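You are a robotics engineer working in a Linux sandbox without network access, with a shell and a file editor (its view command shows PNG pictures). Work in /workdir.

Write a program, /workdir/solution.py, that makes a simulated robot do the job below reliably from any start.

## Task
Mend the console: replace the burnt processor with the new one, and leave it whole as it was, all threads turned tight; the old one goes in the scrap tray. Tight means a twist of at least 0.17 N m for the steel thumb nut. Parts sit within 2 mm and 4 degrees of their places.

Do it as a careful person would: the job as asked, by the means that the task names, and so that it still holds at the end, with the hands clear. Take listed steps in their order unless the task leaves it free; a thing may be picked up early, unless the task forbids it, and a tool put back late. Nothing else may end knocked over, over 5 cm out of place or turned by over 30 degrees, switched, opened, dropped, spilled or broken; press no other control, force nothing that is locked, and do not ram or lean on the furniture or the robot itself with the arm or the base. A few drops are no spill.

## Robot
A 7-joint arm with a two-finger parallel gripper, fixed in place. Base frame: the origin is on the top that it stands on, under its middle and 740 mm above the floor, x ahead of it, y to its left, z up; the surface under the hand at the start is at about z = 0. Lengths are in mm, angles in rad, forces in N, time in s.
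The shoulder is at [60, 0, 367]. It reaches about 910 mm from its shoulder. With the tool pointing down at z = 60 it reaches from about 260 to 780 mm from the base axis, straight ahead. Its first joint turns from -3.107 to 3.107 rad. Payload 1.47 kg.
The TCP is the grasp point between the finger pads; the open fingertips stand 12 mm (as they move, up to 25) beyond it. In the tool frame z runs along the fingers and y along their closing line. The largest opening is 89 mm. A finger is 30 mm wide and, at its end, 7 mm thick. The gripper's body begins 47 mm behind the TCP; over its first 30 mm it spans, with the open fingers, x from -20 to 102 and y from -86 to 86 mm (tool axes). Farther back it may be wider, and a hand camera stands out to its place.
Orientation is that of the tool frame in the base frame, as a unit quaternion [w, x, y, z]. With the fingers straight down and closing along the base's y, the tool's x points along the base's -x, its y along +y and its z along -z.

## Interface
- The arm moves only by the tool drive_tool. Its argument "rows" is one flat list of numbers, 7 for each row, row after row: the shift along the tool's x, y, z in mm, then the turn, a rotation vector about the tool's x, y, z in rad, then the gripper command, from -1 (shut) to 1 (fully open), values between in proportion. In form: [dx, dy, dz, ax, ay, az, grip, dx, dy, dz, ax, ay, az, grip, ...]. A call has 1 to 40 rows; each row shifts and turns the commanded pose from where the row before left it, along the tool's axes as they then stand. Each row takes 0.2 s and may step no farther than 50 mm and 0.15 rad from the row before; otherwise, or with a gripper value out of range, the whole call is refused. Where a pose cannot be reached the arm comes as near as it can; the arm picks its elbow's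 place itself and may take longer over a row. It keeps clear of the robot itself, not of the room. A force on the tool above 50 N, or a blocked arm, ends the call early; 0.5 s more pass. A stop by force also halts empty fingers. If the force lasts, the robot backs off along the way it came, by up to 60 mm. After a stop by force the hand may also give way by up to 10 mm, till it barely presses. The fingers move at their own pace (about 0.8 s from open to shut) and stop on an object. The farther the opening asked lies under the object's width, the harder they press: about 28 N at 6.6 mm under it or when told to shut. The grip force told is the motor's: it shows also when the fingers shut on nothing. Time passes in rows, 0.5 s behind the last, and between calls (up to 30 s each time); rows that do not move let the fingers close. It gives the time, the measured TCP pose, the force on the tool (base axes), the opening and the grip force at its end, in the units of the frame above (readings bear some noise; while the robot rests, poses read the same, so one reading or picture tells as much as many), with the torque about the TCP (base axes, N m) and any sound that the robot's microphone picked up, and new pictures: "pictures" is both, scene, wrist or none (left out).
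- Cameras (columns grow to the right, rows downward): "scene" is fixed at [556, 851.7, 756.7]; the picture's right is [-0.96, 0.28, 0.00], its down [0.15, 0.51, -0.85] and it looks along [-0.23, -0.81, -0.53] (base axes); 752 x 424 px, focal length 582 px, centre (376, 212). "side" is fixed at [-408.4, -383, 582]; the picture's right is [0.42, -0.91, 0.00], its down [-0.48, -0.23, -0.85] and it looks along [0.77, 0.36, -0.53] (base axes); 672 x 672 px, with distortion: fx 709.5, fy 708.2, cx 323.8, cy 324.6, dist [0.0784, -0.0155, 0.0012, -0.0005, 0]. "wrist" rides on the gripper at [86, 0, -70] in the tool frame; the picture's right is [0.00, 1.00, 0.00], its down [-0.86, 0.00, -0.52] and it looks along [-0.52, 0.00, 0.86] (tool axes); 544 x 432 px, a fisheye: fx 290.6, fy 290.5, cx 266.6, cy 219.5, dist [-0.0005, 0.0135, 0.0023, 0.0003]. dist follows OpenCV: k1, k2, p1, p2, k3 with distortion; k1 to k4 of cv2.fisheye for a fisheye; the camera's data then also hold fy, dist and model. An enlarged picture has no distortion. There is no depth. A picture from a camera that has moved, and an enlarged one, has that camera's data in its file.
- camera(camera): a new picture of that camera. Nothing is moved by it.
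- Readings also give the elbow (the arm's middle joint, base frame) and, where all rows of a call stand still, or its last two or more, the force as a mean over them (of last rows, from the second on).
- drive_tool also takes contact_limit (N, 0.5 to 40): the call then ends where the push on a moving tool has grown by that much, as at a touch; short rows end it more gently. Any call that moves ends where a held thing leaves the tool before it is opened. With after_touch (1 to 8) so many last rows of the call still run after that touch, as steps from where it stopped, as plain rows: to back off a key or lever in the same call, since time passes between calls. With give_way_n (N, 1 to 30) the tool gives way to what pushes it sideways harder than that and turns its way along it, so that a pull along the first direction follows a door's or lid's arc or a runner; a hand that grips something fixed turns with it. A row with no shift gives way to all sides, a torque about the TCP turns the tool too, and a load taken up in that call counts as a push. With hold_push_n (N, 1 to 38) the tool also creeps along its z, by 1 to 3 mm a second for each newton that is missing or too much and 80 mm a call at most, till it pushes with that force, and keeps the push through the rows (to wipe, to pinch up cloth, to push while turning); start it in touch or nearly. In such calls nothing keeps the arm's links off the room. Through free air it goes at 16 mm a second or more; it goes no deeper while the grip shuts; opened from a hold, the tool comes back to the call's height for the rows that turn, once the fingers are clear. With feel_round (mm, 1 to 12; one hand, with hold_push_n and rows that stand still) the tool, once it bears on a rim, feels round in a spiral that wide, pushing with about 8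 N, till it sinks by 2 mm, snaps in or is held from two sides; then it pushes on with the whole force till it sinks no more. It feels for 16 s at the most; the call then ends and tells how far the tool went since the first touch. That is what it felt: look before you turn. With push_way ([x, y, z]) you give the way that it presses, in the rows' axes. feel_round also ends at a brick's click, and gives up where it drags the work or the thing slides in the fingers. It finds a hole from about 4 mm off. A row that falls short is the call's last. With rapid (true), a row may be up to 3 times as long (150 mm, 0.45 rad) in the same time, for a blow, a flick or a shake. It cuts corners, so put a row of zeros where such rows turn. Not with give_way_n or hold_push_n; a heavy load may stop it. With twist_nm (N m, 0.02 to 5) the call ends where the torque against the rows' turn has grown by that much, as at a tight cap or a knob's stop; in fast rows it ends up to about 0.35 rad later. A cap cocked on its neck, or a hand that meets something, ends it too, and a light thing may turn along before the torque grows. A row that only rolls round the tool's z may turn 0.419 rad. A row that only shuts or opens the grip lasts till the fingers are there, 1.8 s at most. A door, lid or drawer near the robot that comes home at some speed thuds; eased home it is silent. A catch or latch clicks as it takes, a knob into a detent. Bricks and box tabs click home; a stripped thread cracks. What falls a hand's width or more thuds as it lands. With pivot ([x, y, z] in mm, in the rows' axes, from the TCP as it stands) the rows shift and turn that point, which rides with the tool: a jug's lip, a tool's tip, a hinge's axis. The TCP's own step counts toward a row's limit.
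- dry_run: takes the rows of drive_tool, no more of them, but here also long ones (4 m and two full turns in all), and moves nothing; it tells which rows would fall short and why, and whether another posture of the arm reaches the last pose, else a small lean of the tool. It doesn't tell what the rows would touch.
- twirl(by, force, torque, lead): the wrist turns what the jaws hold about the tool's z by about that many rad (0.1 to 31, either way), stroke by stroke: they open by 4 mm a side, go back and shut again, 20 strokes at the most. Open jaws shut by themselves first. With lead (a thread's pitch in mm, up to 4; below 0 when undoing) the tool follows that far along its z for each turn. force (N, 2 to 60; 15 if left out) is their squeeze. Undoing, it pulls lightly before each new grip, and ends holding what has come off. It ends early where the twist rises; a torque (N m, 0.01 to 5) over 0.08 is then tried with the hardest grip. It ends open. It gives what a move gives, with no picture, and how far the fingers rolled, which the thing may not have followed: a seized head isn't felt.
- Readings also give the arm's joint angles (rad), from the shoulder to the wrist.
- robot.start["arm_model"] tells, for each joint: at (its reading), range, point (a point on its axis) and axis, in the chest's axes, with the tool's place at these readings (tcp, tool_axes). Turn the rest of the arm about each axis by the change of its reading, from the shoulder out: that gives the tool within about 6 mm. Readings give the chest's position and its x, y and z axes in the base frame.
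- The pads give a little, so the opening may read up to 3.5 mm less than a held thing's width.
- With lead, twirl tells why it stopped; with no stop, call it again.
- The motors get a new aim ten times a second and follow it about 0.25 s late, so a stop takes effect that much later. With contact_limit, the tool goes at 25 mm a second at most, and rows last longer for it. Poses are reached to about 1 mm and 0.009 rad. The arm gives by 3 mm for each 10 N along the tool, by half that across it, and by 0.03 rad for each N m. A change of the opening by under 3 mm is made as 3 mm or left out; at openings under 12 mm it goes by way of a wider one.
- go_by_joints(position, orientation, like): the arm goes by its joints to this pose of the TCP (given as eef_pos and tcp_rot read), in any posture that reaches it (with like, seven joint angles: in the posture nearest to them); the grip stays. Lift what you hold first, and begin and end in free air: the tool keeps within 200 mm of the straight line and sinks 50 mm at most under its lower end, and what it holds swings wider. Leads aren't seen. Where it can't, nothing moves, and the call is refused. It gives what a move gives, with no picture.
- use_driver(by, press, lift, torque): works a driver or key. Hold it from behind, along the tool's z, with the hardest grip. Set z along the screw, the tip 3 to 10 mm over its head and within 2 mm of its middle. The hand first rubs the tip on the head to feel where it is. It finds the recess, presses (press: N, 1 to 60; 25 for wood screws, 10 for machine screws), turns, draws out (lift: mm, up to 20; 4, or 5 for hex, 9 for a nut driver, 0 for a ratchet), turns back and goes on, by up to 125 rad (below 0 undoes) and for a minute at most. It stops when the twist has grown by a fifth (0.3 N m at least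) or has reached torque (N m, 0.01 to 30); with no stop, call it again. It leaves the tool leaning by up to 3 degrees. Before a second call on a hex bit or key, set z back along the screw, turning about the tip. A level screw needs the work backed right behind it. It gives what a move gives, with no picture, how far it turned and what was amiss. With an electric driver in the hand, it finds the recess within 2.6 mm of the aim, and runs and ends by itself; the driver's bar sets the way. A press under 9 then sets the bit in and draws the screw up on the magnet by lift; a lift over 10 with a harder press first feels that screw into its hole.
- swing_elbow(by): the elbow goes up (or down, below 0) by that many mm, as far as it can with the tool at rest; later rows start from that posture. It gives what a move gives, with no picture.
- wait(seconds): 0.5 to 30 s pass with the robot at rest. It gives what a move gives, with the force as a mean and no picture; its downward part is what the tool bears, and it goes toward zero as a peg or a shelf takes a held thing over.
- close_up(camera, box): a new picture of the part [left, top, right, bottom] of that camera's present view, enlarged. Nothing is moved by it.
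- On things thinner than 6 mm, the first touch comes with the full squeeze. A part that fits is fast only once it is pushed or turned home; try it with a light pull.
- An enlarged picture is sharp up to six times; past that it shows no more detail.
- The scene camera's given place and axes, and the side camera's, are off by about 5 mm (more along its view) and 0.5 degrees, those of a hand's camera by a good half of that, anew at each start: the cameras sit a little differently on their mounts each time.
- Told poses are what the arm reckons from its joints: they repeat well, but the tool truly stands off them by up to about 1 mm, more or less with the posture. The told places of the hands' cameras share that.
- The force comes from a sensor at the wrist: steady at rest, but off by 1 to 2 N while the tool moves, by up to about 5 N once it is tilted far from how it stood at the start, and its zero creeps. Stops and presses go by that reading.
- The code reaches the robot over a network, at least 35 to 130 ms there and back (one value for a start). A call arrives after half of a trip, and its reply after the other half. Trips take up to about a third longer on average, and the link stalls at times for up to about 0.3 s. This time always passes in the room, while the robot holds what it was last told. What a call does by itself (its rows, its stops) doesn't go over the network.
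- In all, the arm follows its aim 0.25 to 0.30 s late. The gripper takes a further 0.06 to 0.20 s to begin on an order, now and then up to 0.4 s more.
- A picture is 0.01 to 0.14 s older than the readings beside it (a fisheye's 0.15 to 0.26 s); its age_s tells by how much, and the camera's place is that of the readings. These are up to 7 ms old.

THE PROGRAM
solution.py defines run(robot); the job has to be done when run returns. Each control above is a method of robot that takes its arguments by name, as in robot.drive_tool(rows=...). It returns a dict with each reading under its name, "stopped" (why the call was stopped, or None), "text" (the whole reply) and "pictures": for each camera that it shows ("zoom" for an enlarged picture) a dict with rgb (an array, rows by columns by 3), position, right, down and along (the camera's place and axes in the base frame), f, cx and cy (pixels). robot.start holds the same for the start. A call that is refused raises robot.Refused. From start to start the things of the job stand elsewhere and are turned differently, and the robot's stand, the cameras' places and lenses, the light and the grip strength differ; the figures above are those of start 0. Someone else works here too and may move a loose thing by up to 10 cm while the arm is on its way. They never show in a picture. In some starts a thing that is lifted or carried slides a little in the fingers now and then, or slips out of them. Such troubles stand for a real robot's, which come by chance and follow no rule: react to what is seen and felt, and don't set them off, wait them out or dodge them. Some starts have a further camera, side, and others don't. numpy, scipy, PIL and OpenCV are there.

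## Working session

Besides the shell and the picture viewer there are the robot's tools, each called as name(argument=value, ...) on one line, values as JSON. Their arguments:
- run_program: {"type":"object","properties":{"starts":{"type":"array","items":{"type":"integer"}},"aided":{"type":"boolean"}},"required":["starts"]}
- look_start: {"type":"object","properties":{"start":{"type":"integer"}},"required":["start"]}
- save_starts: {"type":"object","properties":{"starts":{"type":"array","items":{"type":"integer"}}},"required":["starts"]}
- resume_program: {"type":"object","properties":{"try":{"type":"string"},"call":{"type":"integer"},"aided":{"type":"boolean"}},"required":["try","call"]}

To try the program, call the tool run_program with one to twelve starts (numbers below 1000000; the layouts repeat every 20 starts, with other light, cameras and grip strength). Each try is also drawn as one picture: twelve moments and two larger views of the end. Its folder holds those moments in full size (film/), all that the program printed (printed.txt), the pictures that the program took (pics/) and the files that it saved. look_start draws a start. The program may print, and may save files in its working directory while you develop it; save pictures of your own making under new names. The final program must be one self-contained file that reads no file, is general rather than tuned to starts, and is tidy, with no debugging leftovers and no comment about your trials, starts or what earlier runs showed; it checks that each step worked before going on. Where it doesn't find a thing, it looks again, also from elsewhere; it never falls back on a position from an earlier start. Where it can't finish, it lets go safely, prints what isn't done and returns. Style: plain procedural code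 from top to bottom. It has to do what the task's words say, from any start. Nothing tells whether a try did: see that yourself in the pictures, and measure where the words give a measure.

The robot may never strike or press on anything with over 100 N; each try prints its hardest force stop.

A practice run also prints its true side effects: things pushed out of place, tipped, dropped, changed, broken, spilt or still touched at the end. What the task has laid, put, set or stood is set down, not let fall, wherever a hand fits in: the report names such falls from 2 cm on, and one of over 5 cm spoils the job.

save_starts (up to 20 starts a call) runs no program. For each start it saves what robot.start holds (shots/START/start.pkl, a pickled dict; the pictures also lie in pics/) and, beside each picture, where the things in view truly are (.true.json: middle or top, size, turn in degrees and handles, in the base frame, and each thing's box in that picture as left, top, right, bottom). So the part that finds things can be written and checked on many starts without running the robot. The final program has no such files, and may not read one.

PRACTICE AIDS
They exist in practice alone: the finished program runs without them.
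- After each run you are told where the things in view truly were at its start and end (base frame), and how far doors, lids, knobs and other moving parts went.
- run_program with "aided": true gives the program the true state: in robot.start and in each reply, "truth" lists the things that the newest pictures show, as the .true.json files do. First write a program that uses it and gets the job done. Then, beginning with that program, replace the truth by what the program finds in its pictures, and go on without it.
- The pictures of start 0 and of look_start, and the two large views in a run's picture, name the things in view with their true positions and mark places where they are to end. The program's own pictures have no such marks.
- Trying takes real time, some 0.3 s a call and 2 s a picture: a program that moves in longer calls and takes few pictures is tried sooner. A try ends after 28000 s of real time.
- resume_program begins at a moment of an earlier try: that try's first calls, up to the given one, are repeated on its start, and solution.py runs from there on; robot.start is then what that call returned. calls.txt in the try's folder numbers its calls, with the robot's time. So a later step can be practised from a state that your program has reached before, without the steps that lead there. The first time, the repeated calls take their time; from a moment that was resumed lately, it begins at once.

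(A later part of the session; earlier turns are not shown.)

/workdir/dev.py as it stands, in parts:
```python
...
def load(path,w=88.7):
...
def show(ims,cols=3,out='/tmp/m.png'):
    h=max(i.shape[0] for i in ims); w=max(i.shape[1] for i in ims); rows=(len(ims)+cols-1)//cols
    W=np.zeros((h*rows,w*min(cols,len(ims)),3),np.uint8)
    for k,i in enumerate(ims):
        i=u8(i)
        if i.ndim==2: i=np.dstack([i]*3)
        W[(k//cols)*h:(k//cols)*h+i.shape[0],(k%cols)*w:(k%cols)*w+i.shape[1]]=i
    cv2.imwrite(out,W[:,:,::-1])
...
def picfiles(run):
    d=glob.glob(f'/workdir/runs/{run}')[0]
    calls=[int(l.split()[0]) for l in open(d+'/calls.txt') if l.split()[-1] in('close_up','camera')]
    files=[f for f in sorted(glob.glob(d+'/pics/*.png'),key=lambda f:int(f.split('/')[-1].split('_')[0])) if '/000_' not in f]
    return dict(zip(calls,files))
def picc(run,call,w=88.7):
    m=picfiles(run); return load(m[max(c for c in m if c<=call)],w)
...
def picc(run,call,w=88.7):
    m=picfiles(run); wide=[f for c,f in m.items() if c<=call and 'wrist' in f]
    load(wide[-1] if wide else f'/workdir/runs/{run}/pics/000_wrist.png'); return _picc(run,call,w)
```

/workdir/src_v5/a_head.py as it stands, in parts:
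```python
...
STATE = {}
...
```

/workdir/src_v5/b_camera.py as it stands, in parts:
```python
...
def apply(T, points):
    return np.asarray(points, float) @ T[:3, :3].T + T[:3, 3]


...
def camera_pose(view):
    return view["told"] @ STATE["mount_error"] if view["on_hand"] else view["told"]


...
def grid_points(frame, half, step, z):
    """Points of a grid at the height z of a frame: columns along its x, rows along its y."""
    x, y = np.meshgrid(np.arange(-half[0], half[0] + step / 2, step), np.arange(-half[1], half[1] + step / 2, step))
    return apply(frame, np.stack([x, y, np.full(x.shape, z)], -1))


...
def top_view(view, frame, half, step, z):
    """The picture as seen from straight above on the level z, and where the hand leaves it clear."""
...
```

run_program(starts=[151,152,153,154,155,156,157,158,159,160,161,162], aided=true)

```text
start 151: the program ran to its end; ended at 834 s after 511 calls; force stops 0; side effects: none; picture: runs/024_start151/film.png
truly, at the start (base frame, mm): new processor middle [416.0, 122.0, 15.0], turned -135.0 degrees; heat sink middle [356.0, -102.0, 47.0], turned -135.0 degrees; cooling fan middle [356.0, -102.0, 62.0], turned -135.0 degrees; steel thumb nut middle [396.0, -62.0, 76.0], turned -135.0 degrees; steel thumb nut middle [317.0, -141.0, 76.0], turned -135.0 degrees; scrap tray top [245.0, -278.0, 4.0], turned 54.0 degrees; memory card middle [132.0, -388.0, 37.0], turned -135.0 degrees; scrap tray middle [245.0, -278.0, 11.0], turned -126.0 degrees; sound card middle [100.0, -420.0, 37.0], turned -135.0 degrees; processor card middle [68.0, -452.0, 37.0], turned -135.0 degrees; video card middle [-17.0, -353.0, 37.0], turned -135.0 degrees; leaflet middle [534.0, -251.0, 133.0],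 turned -135.0 degrees; open console middle [366.0, -112.0, 42.0], turned -135.0 degrees
truly, at the end (base frame, mm): new processor middle [356.0, -102.0, 25.0], turned -135.0 degrees; heat sink middle [356.0, -102.0, 48.0], turned -135.0 degrees; cooling fan middle [363.0, 51.0, 8.0], turned -136.0 degrees; steel thumb nut middle [479.0, 19.0, 7.0], turned 91.0 degrees; steel thumb nut middle [137.0, -246.0, 7.0], turned 91.0 degrees; burnt processor middle [245.0, -278.0, 9.0], turned 144.0 degrees; scrap tray top [245.0, -278.0, 4.0], turned 54.0 degrees; open console middle [366.0, -112.0, 42.0], turned -135.0 degrees; red patch lead middle [585.0, 219.0, 3.0]; leaflet middle [534.0, -251.0, 133.0], turned -135.0 degrees; red plug middle [650.0, 129.0, 6.0], turned 45.0 degrees; red plug middle [674.0, 153.0, 6.0], turned 45.0 degrees; blue patch lead middle [634.0, 268.0, 3.0]; scrap tray middle [245.0, -278.0, 11.0], turned -126.0 degrees; blue plug middle [699.0, 179.0, 6.0], turned 45.0 degrees
Stopped: the fingers could not get round the fan. Not done: put on the fan, put on the first nut, run down the first nut, back off the first nut, put on the second nut, run down the second nut, tighten the second nut, tighten the first nut, tighten the second nut, scrap the burnt processor.
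t 833.6 calls 511

start 152: the program ran to its end; ended at 1386 s after 950 calls; force stops 0; side effects: none; picture: runs/024_start152/film.png
truly, at the start (base frame, mm): new processor middle [730.0, -208.0, 15.0], turned -180.0 degrees; heat sink middle [530.0, -324.0, 47.0], turned 180.0 degrees; cooling fan middle [530.0, -324.0, 62.0], turned -180.0 degrees; steel thumb nut middle [586.0, -324.0, 76.0], turned -180.0 degrees; steel thumb nut middle [474.0, -324.0, 76.0], turned -180.0 degrees; scrap tray top [276.0, -365.0, 4.0], turned 8.0 degrees; open console middle [530.0, -338.0, 42.0], turned -180.0 degrees
truly, at the end (base frame, mm): new processor middle [530.0, -324.0, 24.0], turned -180.0 degrees; heat sink middle [530.0, -324.0, 47.0], turned -180.0 degrees; cooling fan middle [530.0, -324.0, 62.0], turned 180.0 degrees; steel thumb nut middle [586.0, -324.0, 76.0], turned 19.0 degrees; steel thumb nut middle [474.0, -324.0, 76.0], turned -17.0 degrees; burnt processor middle [275.0, -367.0, 9.0], turned -171.0 degrees; scrap tray top [276.0, -366.0, 4.0], turned 8.0 degrees; open console middle [530.0, -338.0, 42.0], turned -180.0 degrees; leaflet middle [549.0, -555.0, 133.0], turned -177.0 degrees; scrap tray middle [276.0, -366.0, 11.0], turned -172.0 degrees; memory card middle [169.0, -368.0, 37.0], turned -180.0 degrees; sound card middle [124.0, -368.0, 37.0], turned -180.0 degrees; video card middle [89.0, -238.0, 37.0], turned -180.0 degrees
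The console is mended, and the burnt processor is in the scrap tray.
t 1386.4 calls 950

start 153: the program ran to its end; ended at 1473 s after 969 calls; force stops 0; side effects: none; picture: runs/024_start153/film.png
truly, at the start (base frame, mm): new processor middle [380.0, 157.0, 15.0], turned -135.0 degrees; heat sink middle [321.0, -67.0, 47.0], turned -135.0 degrees; cooling fan middle [321.0, -67.0, 62.0], turned -135.0 degrees; steel thumb nut middle [361.0, -27.0, 76.0], turned -135.0 degrees; steel thumb nut middle [281.0, -106.0, 76.0], turned -135.0 degrees; scrap tray top [181.0, -285.0, 4.0], turned 18.0 degrees; red patch lead middle [549.0, 254.0, 3.0]; red plug middle [615.0, 165.0, 6.0], turned 45.0 degrees; blue patch lead middle [598.0, 303.0, 3.0]; red plug middle [639.0, 189.0, 6.0], turned 45.0 degrees; blue plug middle [664.0, 214.0, 6.0], turned 45.0 degrees; blue plug middle [688.0, 238.0, 6.0], turned 45.0 degrees; open console middle [331.0, -76.0, 42.0], turned -135.0 degrees
truly, at the end (base frame, mm): heat sink middle [321.0, -65.0, 47.0], turned -135.0 degrees; cooling fan middle [321.0, -66.0, 62.0], turned -136.0 degrees; steel thumb nut middle [360.0, -26.0, 76.0], turned 17.0 degrees; steel thumb nut middle [280.0, -105.0, 76.0], turned -3.0 degrees; burnt processor middle [181.0, -286.0, 9.0], turned 108.0 degrees; scrap tray top [181.0, -285.0, 4.0], turned 18.0 degrees; open console middle [330.0, -75.0, 42.0], turned -136.0 degrees; leaflet middle [506.0, -234.0, 133.0], turned -137.0 degrees; scrap tray middle [181.0, -285.0, 11.0], turned -162.0 degrees; memory card middle [97.0, -353.0, 37.0], turned -135.0 degrees; sound card middle [65.0, -385.0, 37.0], turned -135.0 degrees; video card middle [-52.0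, -318.0, 37.0], turned -135.0 degrees
The console is mended, and the burnt processor is in the scrap tray.
t 1473.4 calls 969

start 154: the program ran to its end; ended at 1347 s after 996 calls; force stops 0; side effects: none; picture: runs/024_start154/film.png
truly, at the start (base frame, mm): new processor middle [663.0, 369.0, 15.0], turned -135.0 degrees; heat sink middle [604.0, 146.0, 47.0], turned -135.0 degrees; cooling fan middle [604.0, 146.0, 62.0], turned -135.0 degrees; steel thumb nut middle [644.0, 185.0, 76.0], turned -135.0 degrees; steel thumb nut middle [564.0, 106.0, 76.0], turned -135.0 degrees; scrap tray top [382.0, 68.0, 4.0], turned 29.0 degrees
truly, at the end (base frame, mm): new processor middle [604.0, 146.0, 24.0], turned -135.0 degrees; heat sink middle [603.0, 145.0, 47.0], turned -135.0 degrees; cooling fan middle [604.0, 146.0, 62.0], turned -135.0 degrees; steel thumb nut middle [643.0, 185.0, 76.0], turned 52.0 degrees; steel thumb nut middle [564.0, 106.0, 76.0], turned 59.0 degrees; burnt processor middle [382.0, 68.0, 9.0], turned -150.0 degrees; scrap tray top [382.0, 68.0, 4.0], turned 29.0 degrees; open console middle [613.0, 136.0, 42.0], turned -135.0 degrees; leaflet middle [790.0, -11.0, 133.0], turned -137.0 degrees; scrap tray middle [382.0, 68.0, 11.0], turned -151.0 degrees; memory card middle [380.0, -141.0, 37.0], turned -135.0 degrees; sound card middle [348.0, -173.0, 37.0], turned -135.0 degrees; video card middle [231.0, -106.0, 37.0], turned -135.0 degrees
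The console is mended, and the burnt processor is in the scrap tray.
t 1347.0 calls 996

start 155: the program ran to its end; ended at 1368 s after 966 calls; force stops 0; side effects: none; picture: runs/024_start155/film.png
truly, at the start (base frame, mm): new processor middle [663.0, 369.0, 15.0], turned -135.0 degrees; heat sink middle [604.0, 146.0, 47.0], turned -135.0 degrees; cooling fan middle [604.0, 146.0, 62.0], turned -135.0 degrees; steel thumb nut middle [644.0, 185.0, 76.0], turned -135.0 degrees; steel thumb nut middle [564.0, 106.0, 76.0], turned -135.0 degrees; scrap tray top [458.0, 11.0, 4.0], turned 61.0 degrees; scrap tray middle [458.0, 11.0, 11.0], turned -119.0 degrees; memory card middle [380.0, -141.0, 37.0], turned -135.0 degrees; video card middle [231.0, -106.0, 37.0], turned -135.0 degrees; open console middle [614.0, 136.0, 42.0], turned -135.0 degrees; sound card middle [348.0, -173.0, 37.0], turned -135.0 degrees; processor card middle [316.0, -205.0, 37.0], turned -135.0 degrees
truly, at the end (base frame, mm): new processor middle [603.0, 145.0, 24.0], turned -135.0 degrees; heat sink middle [604.0, 146.0, 47.0], turned -135.0 degrees; cooling fan middle [604.0, 146.0, 62.0], turned -135.0 degrees; steel thumb nut middle [643.0, 185.0, 76.0], turned 77.0 degrees; steel thumb nut middle [564.0, 106.0, 76.0], turned 13.0 degrees; burnt processor middle [457.0, 11.0, 9.0], turned -119.0 degrees; scrap tray top [458.0, 11.0, 4.0], turned 61.0 degrees; open console middle [613.0, 136.0, 42.0], turned -135.0 degrees; scrap tray middle [458.0, 11.0, 11.0], turned -119.0 degrees; leaflet middle [812.0, 43.0, 133.0], turned -133.0 degrees; memory card middle [380.0, -141.0, 37.0], turned -135.0 degrees; sound card middle [348.0,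 -173.0, 37.0], turned -135.0 degrees; video card middle [231.0, -106.0, 37.0], turned -135.0 degrees
The console is mended, and the burnt processor is in the scrap tray.
t 1368.3 calls 966

start 156: the program ran to its end; ended at 1405 s after 993 calls; force stops 0; side effects: none; picture: runs/024_start156/film.png
truly, at the start (base frame, mm): new processor middle [451.0, 157.0, 15.0], turned -135.0 degrees; heat sink middle [392.0, -67.0, 47.0], turned -135.0 degrees; cooling fan middle [392.0, -67.0, 62.0], turned -135.0 degrees; steel thumb nut middle [431.0, -27.0, 76.0], turned -135.0 degrees; steel thumb nut middle [352.0, -106.0, 76.0], turned -135.0 degrees; scrap tray top [240.0, -208.0, 4.0], turned 53.0 degrees; leaflet middle [546.0, -232.0, 133.0], turned -141.0 degrees; open console middle [402.0, -76.0, 42.0], turned -135.0 degrees; scrap tray middle [240.0, -208.0, 11.0], turned -127.0 degrees
truly, at the end (base frame, mm): new processor middle [391.0, -66.0, 24.0], turned -135.0 degrees; heat sink middle [391.0, -66.0, 47.0], turned -135.0 degrees; cooling fan middle [391.0, -66.0, 62.0], turned -135.0 degrees; steel thumb nut middle [430.0, -27.0, 76.0], turned 74.0 degrees; steel thumb nut middle [351.0, -106.0, 76.0], turned 23.0 degrees; burnt processor middle [239.0, -209.0, 9.0], turned 142.0 degrees; scrap tray top [240.0, -208.0, 4.0], turned 53.0 degrees; open console middle [401.0, -76.0, 42.0], turned -135.0 degrees; leaflet middle [546.0, -232.0, 133.0], turned -141.0 degrees; scrap tray middle [240.0, -208.0, 11.0], turned -127.0 degrees; memory card middle [167.0, -353.0, 37.0], turned -135.0 degrees; sound card middle [136.0, -385.0, 37.0], turned -135.0 degrees; video card middle [19.0, -318.0, 37.0], turned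 -135.0 degrees
The console is mended, and the burnt processor is in the scrap tray.
t 1404.6 calls 993

start 157: the program ran to its end; ended at 1565 s after 976 calls; force stops 0; side effects: none; picture: runs/024_start157/film.png
truly, at the start (base frame, mm): new processor middle [451.0, 157.0, 15.0], turned -135.0 degrees; heat sink middle [392.0, -67.0, 47.0], turned -135.0 degrees; cooling fan middle [392.0, -67.0, 62.0], turned -135.0 degrees; steel thumb nut middle [431.0, -27.0, 76.0], turned -135.0 degrees; steel thumb nut middle [352.0, -106.0, 76.0], turned -135.0 degrees; scrap tray top [197.0, -147.0, 4.0], turned 51.0 degrees; leaflet middle [538.0, -264.0, 133.0], turned -138.0 degrees; open console middle [402.0, -76.0, 42.0], turned -135.0 degrees; scrap tray middle [197.0, -147.0, 11.0], turned -129.0 degrees
truly, at the end (base frame, mm): new processor middle [391.0, -66.0, 24.0], turned -135.0 degrees; heat sink middle [391.0, -66.0, 47.0], turned -135.0 degrees; cooling fan middle [391.0, -66.0, 62.0], turned -135.0 degrees; steel thumb nut middle [430.0, -26.0, 76.0], turned 72.0 degrees; steel thumb nut middle [351.0, -106.0, 76.0], turned 20.0 degrees; burnt processor middle [195.0, -145.0, 9.0], turned 142.0 degrees; scrap tray top [197.0, -147.0, 4.0], turned 51.0 degrees; open console middle [401.0, -76.0, 42.0], turned -135.0 degrees; leaflet middle [538.0, -264.0, 133.0], turned -138.0 degrees; scrap tray middle [197.0, -147.0, 11.0], turned -129.0 degrees; memory card middle [167.0, -353.0, 37.0], turned -135.0 degrees; sound card middle [136.0, -385.0, 37.0], turned -135.0 degrees; video card middle [19.0, -318.0, 37.0], turned -135.0 degrees
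The console is mended, and the burnt processor is in the scrap tray.
t 1565.0 calls 976

start 158: the program ran to its end; ended at 579 s after 344 calls; force stops 0; side effects: none; picture: runs/024_start158/film.png
truly, at the start (base frame, mm): new processor middle [158.0, 280.0, 15.0], turned -90.0 degrees; heat sink middle [274.0, 80.0, 47.0], turned -90.0 degrees; cooling fan middle [274.0, 80.0, 62.0], turned -90.0 degrees; steel thumb nut middle [274.0, 136.0, 76.0], turned -90.0 degrees; steel thumb nut middle [274.0, 24.0, 76.0], turned -90.0 degrees; burnt processor middle [274.0, 80.0, 24.0], turned -90.0 degrees; scrap tray top [318.0, -165.0, 4.0], turned 86.0 degrees; memory card middle [318.0, -281.0, 37.0], turned -90.0 degrees; sound card middle [318.0, -326.0, 37.0], turned -90.0 degrees; processor card middle [318.0, -371.0, 37.0], turned -90.0 degrees; scrap tray middle [318.0, -165.0, 11.0], turned -94.0 degrees; leaflet middle [527.0, -560.0, 133.0], turned -90.0 degrees; video card middle [188.0, -361.0, 37.0], turned -90.0 degrees; leaflet middle [524.0, 117.0, 133.0], turned -90.0 degrees
truly, at the end (base frame, mm): new processor middle [158.0, 280.0, 15.0], turned -90.0 degrees; heat sink middle [274.0, 80.0, 48.0], turned -90.0 degrees; cooling fan middle [432.0, -186.0, 8.0], turned -90.0 degrees; steel thumb nut middle [274.0, 243.0, 7.0], turned 134.0 degrees; steel thumb nut middle [220.0, -195.0, 7.0], turned 119.0 degrees; scrap tray top [318.0, -165.0, 4.0], turned 86.0 degrees; open console middle [287.0, 80.0, 42.0], turned -90.0 degrees; leaflet middle [524.0, 117.0, 133.0], turned -90.0 degrees; scrap tray middle [318.0, -165.0, 11.0], turned -94.0 degrees; memory card middle [318.0, -281.0, 37.0], turned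 -90.0 degrees; red plug middle [318.0, 451.0, 6.0], turned 90.0 degrees
Stopped: there was no free place for the heat sink. Not done: take off the heat sink, scrap the burnt processor, put on the new processor, put on the heat sink, put on the fan, put on the first nut, run down the first nut, back off the first nut, put on the second nut, run down the second nut, tighten the second nut, tighten the first nut, tighten the second nut, scrap the burnt processor.
t 579.4 calls 344

start 159: the program ran to its end; ended at 1335 s after 958 calls; force stops 0; side effects: none; picture: runs/024_start159/film.png
truly, at the start (base frame, mm): new processor middle [380.0, 157.0, 15.0], turned -135.0 degrees; heat sink middle [321.0, -67.0, 47.0], turned -135.0 degrees; cooling fan middle [321.0, -67.0, 62.0], turned -135.0 degrees; steel thumb nut middle [361.0, -27.0, 76.0], turned -135.0 degrees; steel thumb nut middle [281.0, -106.0, 76.0], turned -135.0 degrees; scrap tray top [234.0, -296.0, 4.0], turned 51.0 degrees; leaflet middle [545.0, -207.0, 133.0], turned -135.0 degrees; scrap tray middle [234.0, -296.0, 11.0], turned -129.0 degrees; open console middle [331.0, -76.0, 42.0], turned -135.0 degrees; memory card middle [97.0, -353.0, 37.0], turned -135.0 degrees; sound card middle [65.0, -385.0, 37.0], turned -135.0 degrees
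truly, at the end (base frame, mm): new processor middle [319.0, -66.0, 24.0], turned -135.0 degrees; heat sink middle [319.0, -66.0, 47.0], turned -135.0 degrees; cooling fan middle [320.0, -66.0, 62.0], turned -135.0 degrees; steel thumb nut middle [359.0, -26.0, 76.0], turned 20.0 degrees; steel thumb nut middle [279.0, -105.0, 76.0], turned 47.0 degrees; burnt processor middle [233.0, -297.0, 9.0], turned 140.0 degrees; scrap tray top [234.0, -296.0, 4.0], turned 51.0 degrees; open console middle [329.0, -76.0, 42.0], turned -135.0 degrees; scrap tray middle [234.0, -296.0, 11.0], turned -129.0 degrees; leaflet middle [545.0, -207.0, 133.0], turned -135.0 degrees; memory card middle [97.0, -353.0, 37.0], turned -135.0 degrees; sound card middle [65.0, -385.0, 37.0], turned -135.0 degrees; video card middle [-52.0, -318.0, 37.0], turned -135.0 degrees
The console is mended, and the burnt processor is in the scrap tray.
t 1334.9 calls 958

start 160: the program ran to its end; ended at 869 s after 552 calls; force stops 0; side effects: none; picture: runs/024_start160/film.png
truly, at the start (base frame, mm): new processor middle [380.0, 86.0, 15.0], turned -135.0 degrees; heat sink middle [321.0, -137.0, 47.0], turned -135.0 degrees; cooling fan middle [321.0, -137.0, 62.0], turned -135.0 degrees; steel thumb nut middle [361.0, -98.0, 76.0], turned -135.0 degrees; steel thumb nut middle [281.0, -177.0, 76.0], turned -135.0 degrees; scrap tray top [137.0, -309.0, 4.0], turned 47.0 degrees; red plug middle [614.0, 94.0, 6.0], turned 45.0 degrees; red plug middle [638.0, 118.0, 6.0], turned 45.0 degrees; red patch lead middle [549.0, 183.0, 3.0]; blue plug middle [664.0, 144.0, 6.0], turned 45.0 degrees; blue plug middle [688.0, 168.0, 6.0], turned 45.0 degrees; blue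 patch lead middle [598.0, 233.0, 3.0]; open console middle [331.0, -147.0, 42.0], turned -135.0 degrees; yellow plug middle [632.0, 365.0, 6.0], turned -45.0 degrees; leaflet middle [489.0, -317.0, 133.0], turned -133.0 degrees; yellow plug middle [608.0, 389.0, 6.0], turned -45.0 degrees
truly, at the end (base frame, mm): new processor middle [321.0, -137.0, 25.0], turned -135.0 degrees; heat sink middle [321.0, -137.0, 48.0], turned -135.0 degrees; cooling fan middle [321.0, -137.0, 63.0], turned -135.0 degrees; steel thumb nut middle [278.0, 41.0, 7.0], turned 87.0 degrees; steel thumb nut middle [34.0, -264.0, 7.0], turned 75.0 degrees; burnt processor middle [137.0, -309.0, 9.0], turned 137.0 degrees; scrap tray top [137.0, -309.0, 4.0], turned 47.0 degrees; open console middle [331.0, -147.0, 42.0], turned -135.0 degrees; red patch lead middle [549.0, 183.0, 3.0]; red plug middle [614.0, 94.0, 6.0], turned 45.0 degrees; red plug middle [638.0, 118.0, 6.0], turned 45.0 degrees; leaflet middle [489.0, -317.0, 133.0], turned -133.0 degrees; blue patch lead middle [598.0, 233.0, 3.0]; scrap tray middle [137.0, -309.0, 11.0], turned -133.0 degrees
Stopped: the fingers could not get round the first nut. Not done: put on the first nut, run down the first nut, back off the first nut, put on the second nut, run down the second nut, tighten the second nut, tighten the first nut, tighten the second nut, scrap the burnt processor.
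t 868.9 calls 552

start 161: the program ran to its end; ended at 1299 s after 953 calls; force stops 0; side effects: none; picture: runs/024_start161/film.png
truly, at the start (base frame, mm): new processor middle [730.0, -208.0, 15.0], turned -180.0 degrees; heat sink middle [530.0, -324.0, 47.0], turned 180.0 degrees; cooling fan middle [530.0, -324.0, 62.0], turned -180.0 degrees; steel thumb nut middle [586.0, -324.0, 76.0], turned -180.0 degrees; steel thumb nut middle [474.0, -324.0, 76.0], turned -180.0 degrees; scrap tray top [315.0, -254.0, 4.0], turned 32.0 degrees; scrap tray middle [315.0, -254.0, 11.0], turned -148.0 degrees
truly, at the end (base frame, mm): new processor middle [530.0, -324.0, 24.0], turned 180.0 degrees; heat sink middle [530.0, -324.0, 47.0], turned 180.0 degrees; cooling fan middle [530.0, -324.0, 62.0], turned 180.0 degrees; steel thumb nut middle [586.0, -324.0, 76.0], turned 41.0 degrees; steel thumb nut middle [474.0, -324.0, 76.0], turned -15.0 degrees; burnt processor middle [315.0, -254.0, 9.0], turned 122.0 degrees; scrap tray top [316.0, -254.0, 4.0], turned 32.0 degrees; open console middle [530.0, -338.0, 42.0], turned 180.0 degrees; scrap tray middle [316.0, -254.0, 11.0], turned -148.0 degrees; leaflet middle [599.0, -573.0, 133.0], turned -180.0 degrees; memory card middle [169.0, -368.0, 37.0], turned -180.0 degrees; sound card middle [124.0, -368.0, 37.0], turned -180.0 degrees; video card middle [89.0, -238.0, 37.0], turned -180.0 degrees
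The console is mended, and the burnt processor is in the scrap tray.
t 1298.9 calls 953

start 162: the program ran to its end; ended at 1354 s after 974 calls; force stops 0; side effects: none; picture: runs/024_start162/film.png
truly, at the start (base frame, mm): new processor middle [208.0, 630.0, 15.0], turned -90.0 degrees; heat sink middle [324.0, 430.0, 47.0], turned -90.0 degrees; cooling fan middle [324.0, 430.0, 62.0], turned -90.0 degrees; steel thumb nut middle [324.0, 486.0, 76.0], turned -90.0 degrees; steel thumb nut middle [324.0, 374.0, 76.0], turned -90.0 degrees; scrap tray top [452.0, 194.0, 4.0], turned 92.0 degrees; open console middle [338.0, 430.0, 42.0], turned -90.0 degrees; memory card middle [368.0, 69.0, 37.0], turned -90.0 degrees; scrap tray middle [452.0, 194.0, 11.0], turned -88.0 degrees; sound card middle [368.0, 24.0, 37.0], turned -90.0 degrees; leaflet middle [553.0, 476.0, 133.0], turned -95.0 degrees; video card middle [238.0, -11.0, 37.0], turned -90.0 degrees; processor card middle [368.0, -21.0, 37.0], turned -90.0 degrees
truly, at the end (base frame, mm): new processor middle [324.0, 430.0, 24.0], turned -90.0 degrees; heat sink middle [324.0, 430.0, 47.0], turned -90.0 degrees; cooling fan middle [324.0, 430.0, 62.0], turned -90.0 degrees; steel thumb nut middle [324.0, 486.0, 76.0], turned 126.0 degrees; steel thumb nut middle [324.0, 374.0, 76.0], turned 102.0 degrees; burnt processor middle [453.0, 194.0, 9.0], turned -87.0 degrees; scrap tray top [452.0, 194.0, 4.0], turned 92.0 degrees; open console middle [338.0, 430.0, 42.0], turned -90.0 degrees; leaflet middle [553.0, 476.0, 133.0], turned -95.0 degrees; scrap tray middle [452.0, 194.0, 11.0], turned -88.0 degrees; memory card middle [368.0, 69.0, 37.0], turned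 -90.0 degrees; sound card middle [368.0, 24.0, 37.0], turned -90.0 degrees; video card middle [238.0, -11.0, 37.0], turned -90.0 degrees
The console is mended, and the burnt processor is in the scrap tray.
t 1353.6 calls 974
```

```bash
cd /workdir; grep -h BREAK runs/024_*/log.txt | cut -c13-; echo; grep -v "< sight\|! drive_tool {'contact_limit': [346]} .*force on the tool changed" runs/024_start151/log.txt | tail -32 | cut -c1-210; grep "! drive" runs/024_start151/log.txt | tail -4 | cut -c1-170
```

```text
BREAK first nut [-0.14, -0.23, -0.18, -0.04, 0.03, -0.18, -0.03, -0.12, -0.17]
BREAK second nut [0.1, -0.09, -0.03, -0.22, -0.01, -0.17, -0.18, -0.06, -0.15]
BREAK first nut [-0.08, -0.09, 0.0, -0.11, -0.03, -0.13, -0.14, -0.18, -0.15]
BREAK second nut [-0.09, -0.11, -0.03, -0.06, -0.07, -0.04, -0.03, -0.05, -0.02]
BREAK first nut [0.06, -0.12, 0.0, 0.06, 0.1, -0.09, 0.07, 0.07, 0.05]
BREAK second nut [-0.04, -0.16, -0.14, -0.04, -0.14, -0.02, -0.11, -0.07, 0.08]
BREAK first nut [-0.24, -0.17, -0.19, -0.05, 0.06, -0.02, -0.11, -0.17, -0.16]
BREAK second nut [-0.11, -0.22, -0.11, -0.32, -0.33, -0.36, -0.37, -0.21, -0.32]
BREAK first nut [0.09, 0.07, -0.03, 0.04, 0.01, 0.16, 0.1, 0.03, 0.17]
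BREAK second nut [-0.02, -0.07, 0.06, 0.01, -0.07, -0.01, -0.11, -0.08, 0.03]
BREAK first nut [-0.26, -0.35, -0.04, -0.2, -0.16, -0.21, -0.2, -0.05, -0.27]
BREAK second nut [-0.33, -0.11, -0.09, -0.48, -0.26, -0.23, -0.48, -0.15, -0.5]
BREAK first nut [-0.09, -0.19, -0.16, -0.2, -0.17, -0.26, -0.09, -0.19, -0.26]
BREAK second nut [0.03, -0.01, -0.15, -0.15, 0.02, -0.12, -0.09, -0.22, -0.08]
BREAK first nut [0.04, 0.0, 0.05, -0.03, 0.07, 0.14, 0.03, 0.12, 0.1]
BREAK second nut [0.02, 0.14, 0.19, 0.2, -0.07, 0.04, -0.09, -0.15, -0.1]
BREAK first nut [-0.15, -0.34, -0.05, -0.15, -0.29, -0.26, -0.24, -0.15, -0.28]
BREAK second nut [-0.08, -0.14, 0.05, -0.01, -0.15, 0.03, -0.1, 0.04, -0.15]

 414  674.5 ...< locate heat sink = P(269.7,142.6,0.0 y45.6 t0.0) q[0.98, 0.98, 0.98] T[270.0, 144.0, 19.0]y-135.0t0
 420  685.1 ...< line_up H(269.7,142.6,49.0 h45.6 l0.0) = None err [0.08 0.02 0.09] [ 2. -4.  2.]
 421  687.2 ..< reach_for heat sink = P(269.7,142.6,0.0 y45.6 t0.0) H(270.1,142.1,23.1 h45.6 l0.1) j3 -0.4
 424  690.2 ...< measure_held [2 2 0.20] = True [ 0.04 -0.05 22.94] [ 2. -5. -5.] w52.0 q[0.86]
 425  691.5 ...< lower -10.00 6 = True H(270.4,142.4,34.2 h45.4 l0.1) F[0.1, -0.9, -1.7] [259.94 -17.98 0.00]
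 426  696.6 ...< lower -105.80 6 = True H(269.9,142.8,139.2 h45.4 l-0.2) F[0.1, -0.7, -1.8] [260.43 87.02 0.01]
 426  696.6 ..< lift heat sink P(269.7,142.6,0.0 y45.6 t0.0) = True 
 426  696.6 .< pick heat sink = True 
 426  696.6 .> put_on_seat heat sink
 431  702.6 ..< measure_held  = True [ 0.19  0.26 22.91] [ 2. -5. -3.] w52.0 q[0.85]
 436  707.4 ..< measure_held  = True [ 0.3  -0.06 22.53] [ 1. -6. -4.] w52.0 q[0.85]
 445  717.6 ..< line_up H(355.4,-103.1,108.8 h45.4 l0.3) = None err [-0.02  0.76 -0.41] [-3.  0.  3.]
 446  724.3 ..< lower 59.59 4 = False H(356.0,-103.1,52.3 h45.5 l0.2) F[0.1, -1.3, -0.1] [0.58 0.49 0.00]
 448  725.4 ..< measure_held  = True [3.50e-01 1.00e-02 2.28e+01] [ 1. -5. -4.] w52.0 q[0.9]
 450  731.2 ..< lower -87.80 6 = True H(355.7,-102.9,140.4 h45.3 l0.2) F[-0.3, -0.9, -0.7] 
 450  731.2 .< put_on_seat heat sink = None 
 455  735.1 ..< locate heat sink = P(356.4,-102.8,29.6 y45.3 t0.1) q[0.98, 0.98, 0.75] T[356.0, -102.0, 48.0]y-135.0t0
 455  735.1 .< sits_right heat sink = True 
 455  735.1 < put_on heat sink = None 
 455  735.1 > put_on fan
 455  735.1 .> pick fan
 458  739.2 ...< locate fan = P(309.9,44.1,0.0 y45.5 t0.0) q[1.0, 1.0, 1.0] T[310.0, 45.0, 8.0]y-135.0t0
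 469  755.4 ...< line_up H(309.9,44.1,49.8 h45.5 l0.0) = None err [-0.15 -0.56  0.29] [-1. -3. -3.]
 478  766.2 ....< spot_in fan = P(363.2,50.1,0.0 y-135.0 t0.0) 
 481  769.3 ...< locate fan = P(363.1,49.4,0.0 y44.9 t0.0) q[1.0, 1.0, 1.0] T[363.0, 51.0, 8.0]y-136.0t0
 487  784.6 ...< line_up H(363.1,49.4,49.8 h-135.1 l0.0) = None err [-0.22  0.18  0.59] [ 1.  3. -3.]
 493  799.0 ...< locate fan = P(363.0,49.5,0.0 y44.9 t0.0) q[1.0, 1.0, 1.0] T[363.0, 51.0, 8.0]y-136.0t0
 497  807.3 ...< line_up H(363.0,49.5,49.8 h44.9 l0.0) = None err [0.18 0.18 1.09] [ 2. 10.  4.]
 502  813.2 ...< locate fan = P(363.3,49.7,0.0 y45.0 t0.0) q[1.0, 1.0, 1.0] T[363.0, 51.0, 8.0]y-136.0t0
 508  828.3 ...< line_up H(363.3,49.7,49.8 h-135.0 l0.0) = None err [-0.06 -0.02  0.39] [3. 3. 1.]
 510  831.5 > withdraw 
 511  833.6 < withdraw  = None 
 470  757.2 ...! drive_tool {'contact_limit': 4} [309.1, 45.0, 35.2] w62.8 F[0.2, -1.4, -0.1] j[-0.2 -0.1] stopped in row 6: the force on the tool changed by as much as w
 488  786.0 ...! drive_tool {'contact_limit': 4} [362.2, 50.0, 43.5] w63.2 F[0.0, -1.1, -0.7] j[2.7 1.7] stopped in row 4: the force on the tool changed by as much as was
 498  809.0 ...! drive_tool {'contact_limit': 4} [362.9, 50.4, 37.4] w57.2 F[0.0, -0.7, -0.3] j[ 0.2 -0. ] stopped in row 6: the force on the tool changed by as much as w
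 509  830.0 ...! drive_tool {'contact_limit': 4} [362.7, 50.4, 37.7] w57.2 F[-0.6, -0.5, 1.2] j[2.4 1.5] stopped in row 5: the force on the tool changed by as much as was
```

```bash
cd /workdir && grep -v "< sight" runs/024_start160/log.txt | tail -22 | cut -c1-190; echo; grep "free_place\|set_down\|> take_off\|! drive.*contact\|out of reach\|< locate" runs/024_start158/log.txt | tail -32 | cut -c1-170
```

```text
 515  812.3 ...< measure_held [2 2 0.20] = True [ 2.100e-01 -2.000e-02  2.578e+01] [0. 5. 5.] w24.0 q[0.87]
 516  813.5 ...< lower -10.00 6 = True H(310.7,37.3,36.0 h44.7 l-0.3) F[-0.3, -0.4, -0.8] [144.47 -59.72 0.00]
 517  818.4 ...< lower -104.00 6 = True H(310.7,37.2,140.8 h44.7 l-0.3) F[-0.2, -0.1, -0.4] [144.37 45.08 0.00]
 517  818.4 ..< lift first nut P(310.4,37.5,-0.0 y44.4 t0.0) = True 
 517  818.4 .< pick first nut = True 
 517  818.4 .> put_on_seat first nut
 518  819.9 ..! drive_tool {} [331.6, 3.4, 141.4] w0.0 F[-0.5, -0.4, -0.4] j[ 1.8 -0. ] heard: thud | stopped in row 5: the held thing left the tool; the commanded pose is now the measured o
 520  822.0 ..< lower 1.50 6 = True H(331.4,2.7,140.8 h44.7 l-0.3) F[-0.3, -0.3, -0.5] 
 520  822.0 .< put_on_seat first nut = None 
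 520  822.0 .> pick first nut
 527  829.1 ....< spot_in first nut = P(278.1,40.4,0.0 y44.9 t0.0) 
 530  834.6 ...< locate first nut = P(278.8,39.8,0.0 y44.9 t0.0) q[0.81, 0.82, 0.81] T[278.0, 41.0, 7.0]y87.0t0 T[34.0, -264.0, 7.0]y75.0t0
 532  839.4 ...! drive_tool {'contact_limit': 5} [278.6, 40.7, 93.3] w38.8 F[-0.1, -0.5, -0.4] j[ 2.5 -0.3] stopped in row 12: the arm was blocked (arm near the robot's body); the commanded 
 536  843.2 ...< locate first nut = P(278.7,40.1,0.0 y44.9 t0.0) q[0.78, 0.78, 0.78, 0.77] T[278.0, 41.0, 7.0]y87.0t0 T[34.0, -264.0, 7.0]y75.0t0
 538  846.9 ...! drive_tool {'contact_limit': 5} [278.7, 40.7, 134.0] w38.8 F[-0.4, -0.3, -0.6] j[2.5 0.3] stopped in row 3: the arm was blocked (arm near the robot's body); the commanded po
 542  851.8 ...< locate first nut = P(278.7,39.9,-0.0 y44.9 t0.0) q[0.77, 0.77, 0.76, 0.77] T[278.0, 41.0, 7.0]y87.0t0 T[34.0, -264.0, 7.0]y75.0t0
 544  857.0 ...! drive_tool {'contact_limit': 5} [278.9, 40.6, 98.0] w32.0 F[-0.3, -0.1, -0.3] j[ 2.5 -0.3] stopped in row 11: the arm was blocked (arm near the robot's body); the commanded 
 548  860.9 ...< locate first nut = P(278.7,39.9,-0.0 y44.9 t0.0) q[0.82, 0.83, 0.82] T[278.0, 41.0, 7.0]y87.0t0 T[34.0, -264.0, 7.0]y75.0t0
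 550  866.0 ...! drive_tool {'contact_limit': 5} [279.6, 40.7, 95.2] w32.0 F[-0.5, -0.3, -0.3] j[2.5 0.2] stopped in row 11: the arm was blocked (arm near the robot's body); the commanded po
 551  867.1 ...! drive_tool {} [281.0, 41.1, 116.8] w32.0 F[-0.3, -0.3, -0.4] j[2.5 0.3] stopped in row 2: the arm was blocked (arm near the robot's body); the commanded pose is now the meas
 551  867.1 > withdraw 
 552  868.9 < withdraw  = None 

  28  101.0 > take_off first nut
  33  107.6 ...< locate first nut = P(275.9,135.7,70.1 y90.1 t0.0) q[0.91, 0.92, 0.1] T[274.0, 136.0, 76.0]y-90.0t0 T[274.0, 24.0, 76.0]y-90.0t0
 120  236.7 ...< locate first nut = P(275.7,135.8,74.1 y90.1 t0.1) q[0.91, 0.89, 0.89] T[274.0, 137.0, 81.0]y135.0t0 T[274.0, 24.0, 76.0]y-90.0t0
 137  257.6 ..< free_place first nut = P(275.5,241.5,0.0 y90.1 t0.0) 
 142  268.6 ....! drive_tool {'contact_limit': 3} [275.1, 242.9, 25.5] w24.1 F[-0.5, 0.2, 0.8] j[ 0.1 -0.2] stopped in row 9: the force on the tool changed by as much as 
 146  276.5 ..< set_down P(275.5,241.5,0.0 y90.1 t0.0) = True 
 149  278.9 .< locate first nut = P(276.4,242.0,-0.0 y89.8 t0.0) q[0.89, 0.9, 0.89] T[274.0, 243.0, 7.0]y134.0t0 T[274.0, 24.0, 76.0]y-90.0t0
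 149  278.9 > take_off second nut
 154  285.0 ...< locate second nut = P(275.8,23.8,70.1 y90.1 t0.0) q[0.92, 0.92, 0.28] T[274.0, 243.0, 7.0]y134.0t0 T[274.0, 24.0, 76.0]y-90.0t0
 245  420.0 ...< locate second nut = P(275.2,23.0,74.6 y89.8 t0.1) q[0.9, 0.9, 0.89] T[274.0, 243.0, 7.0]y134.0t0 T[274.0, 24.0, 81.0]y134.0t0
 261  439.6 ..< free_place second nut = P(222.5,-196.6,0.0 y75.1 t0.0) 
 266  452.4 ....! drive_tool {'contact_limit': 3} [219.1, -195.4, 26.1] w24.1 F[-0.3, 0.3, -0.7] j[ 0.4 -2.9] stopped in row 9: the force on the tool changed by as much a
 270  460.3 ..< set_down P(222.5,-196.6,0.0 y75.1 t0.0) = True 
 273  464.1 .< locate second nut = P(221.3,-196.9,-0.0 y74.5 t0.0) q[0.9, 0.91, 0.9] T[274.0, 243.0, 7.0]y134.0t0 T[220.0, -195.0, 7.0]y119.0t0
 273  464.1 > take_off fan
 278  470.4 ...< locate fan = P(275.0,79.5,55.4 y90.2 t0.1) q[0.99, 0.99, 0.98] T[273.0, 80.0, 62.0]y-90.0t0
 295  493.2 ..< free_place fan = P(77.4,277.1,0.0 y90.1 t0.0) 
 299  501.5 ...! drive_tool {'contact_limit': 4} [75.4, 277.7, 111.9] w50.0 F[-0.8, 0.1, 0.0] j[ 0.7 -0.2] stopped in row 8: the force on the tool changed by as much as w
 302  503.7 ..< set_down P(77.4,277.1,0.0 y90.1 t0.0) = False 
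 302  503.7 ..< free_place fan = P(5.4,276.9,0.0 y90.1 t0.0) 
 306  509.5 ...! drive_tool {'contact_limit': 4} [4.3, 277.9, 112.4] w50.0 F[-0.5, 0.0, -0.7] j[ 0.9 -0. ] stopped in row 8: the force on the tool changed by as much as w
 309  511.8 ..< set_down P(5.4,276.9,0.0 y90.1 t0.0) = False 
 309  511.8 ..< free_place fan = P(432.5,-190.1,0.0 y90.1 t0.0) 
 314  527.9 ....! drive_tool {'contact_limit': 3} [432.9, -185.5, 24.5] w50.0 F[-0.6, -0.2, 0.2] j[-0.1 -2.3] stopped in row 10: the force on the tool changed by as much 
 318  535.8 ..< set_down P(432.5,-190.1,0.0 y90.1 t0.0) = True 
 321  538.2 .< locate fan = P(434.2,-187.2,0.0 y90.5 t0.0) q[1.0, 1.0, 1.0] T[432.0, -186.0, 8.0]y-90.0t0
 321  538.2 > take_off heat sink
 326  544.9 ...< locate heat sink = P(275.1,79.4,29.6 y90.2 t0.2) q[0.98, 0.98, 0.74] T[273.0, 80.0, 48.0]y-90.0t0
 340  566.7 ..< free_place heat sink = None 
 340  566.7 ..< free_place heat sink = None 
 341  572.3 ..! drive_tool {'contact_limit': 3} [274.1, 80.0, 53.5] w52.0 F[-1.1, 0.2, 0.4] j[-0.1 -1. ] stopped in row 24: the force on the tool changed by as much as wa
```

```bash
cd /workdir && cat plan_test.py | head -40; cat > v1.py <<'E'
exec(open('dev.py').read())
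ims=[]
for run in ('024_start158','022_start138'):
    S=pickle.load(open(f'runs/{run}/state.pkl','rb')); STATE.update(S)
    m=picfiles(run); wide=[f for c,f in m.items() if 'wrist' in f][:3]
    acc=np.zeros((241,241,3)); best=np.full((241,241),1e9)
    for f in wide:
        v=load(f); rgb,seen=top_view(v,S['map_frame'],(360,360),3,0)
        d=np.linalg.norm(grid_points(S['map_frame'],(360,360),3,0)-camera_pose(v)[:3,3],axis=2)+1e8*~seen
        k=d<best; acc[k]=rgb[k]; best[k]=d[k]
    acc[best>1e7]=0
    im=cv2.resize(acc,None,fx=3,fy=3,interpolation=cv2.INTER_LINEAR)
    b=cv2.resize(S['bench'].astype(np.uint8),None,fx=3,fy=3,interpolation=0)
    im[cv2.morphologyEx(b,cv2.MORPH_GRADIENT,np.ones((2,2)))>0]=(255,255,0)
    P_=apply(np.linalg.inv(S['map_frame']),[[-135,-127,0],[148,-127,0],[148,222,0],[-135,222,0]])[:,:2]+360
    cv2.polylines(im,[P_.astype(np.int32)],True,(255,0,255),1)
    c=apply(np.linalg.inv(S['map_frame']),[60,0,0])[:2]+360; cv2.circle(im,tuple(int(x) for x in c),250,(0,255,255),1)
    ims.append(im[::-1])
show(ims,2)
E
python3 v1.py; cp /tmp/m.png /tmp/m1.png; python3 - <<'E'
import sys; sys.argv=['x']
exec(open('/workdir/dev.py').read())
show([cv2.resize(picc('024_start151',c)['rgb'],(544,544)) for c in (481,493)]+[cv2.resize(load('/workdir/runs/024_start158/pics/000_scene.png')['rgb'],(965,544))],3)
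E
```

```text
exec(open('/workdir/dev.py').read())
ims=[]
for f in sorted(glob.glob(f'/workdir/runs/{sys.argv[1]}*/state.pkl')):
    STATE.update(pickle.load(open(f,'rb'))); F=STATE['map_frame']; out=[]
    STATE['low']=np.any([STATE['bench'],*[cells_near(apply(T, shape['edges'][:, :3]), 45) for shape, T in others(None)]],0)
    im=np.dstack([STATE['bench']*200]*3).astype(np.uint8)
    r=polar(grid_points(F,(MAP_HALF,MAP_HALF),MAP_STEP,0).transpose(2,0,1))[0]; im[(r<260)|(r>670)]//=2
    for name in (*NUTS,'fan','heat sink'):
        STATE['seated'].discard(name); STATE['held']=name
        STATE['in_hand']=motion([0,0,THINGS[name]['hold']],[np.pi,0,0]); STATE['aim']=STATE['tool']=hand_pose([*F[:2,3],130],yaw_of(F))
        t=time.time(); T=free_place(name); STATE['held']=None
        if T is None: out.append(None); continue
        STATE['places'][name]=T; out.append((np.round((np.linalg.inv(F)@T)[:2,3]).astype(int).tolist(),round(time.time()-t,1)))
        im[cells_near(apply(T,THINGS[name]['edges'][:,:3]),1)]=(255,0,0)
    print(f.split('/')[-2],out); ims.append(im[::-1])
show(ims,5)
```

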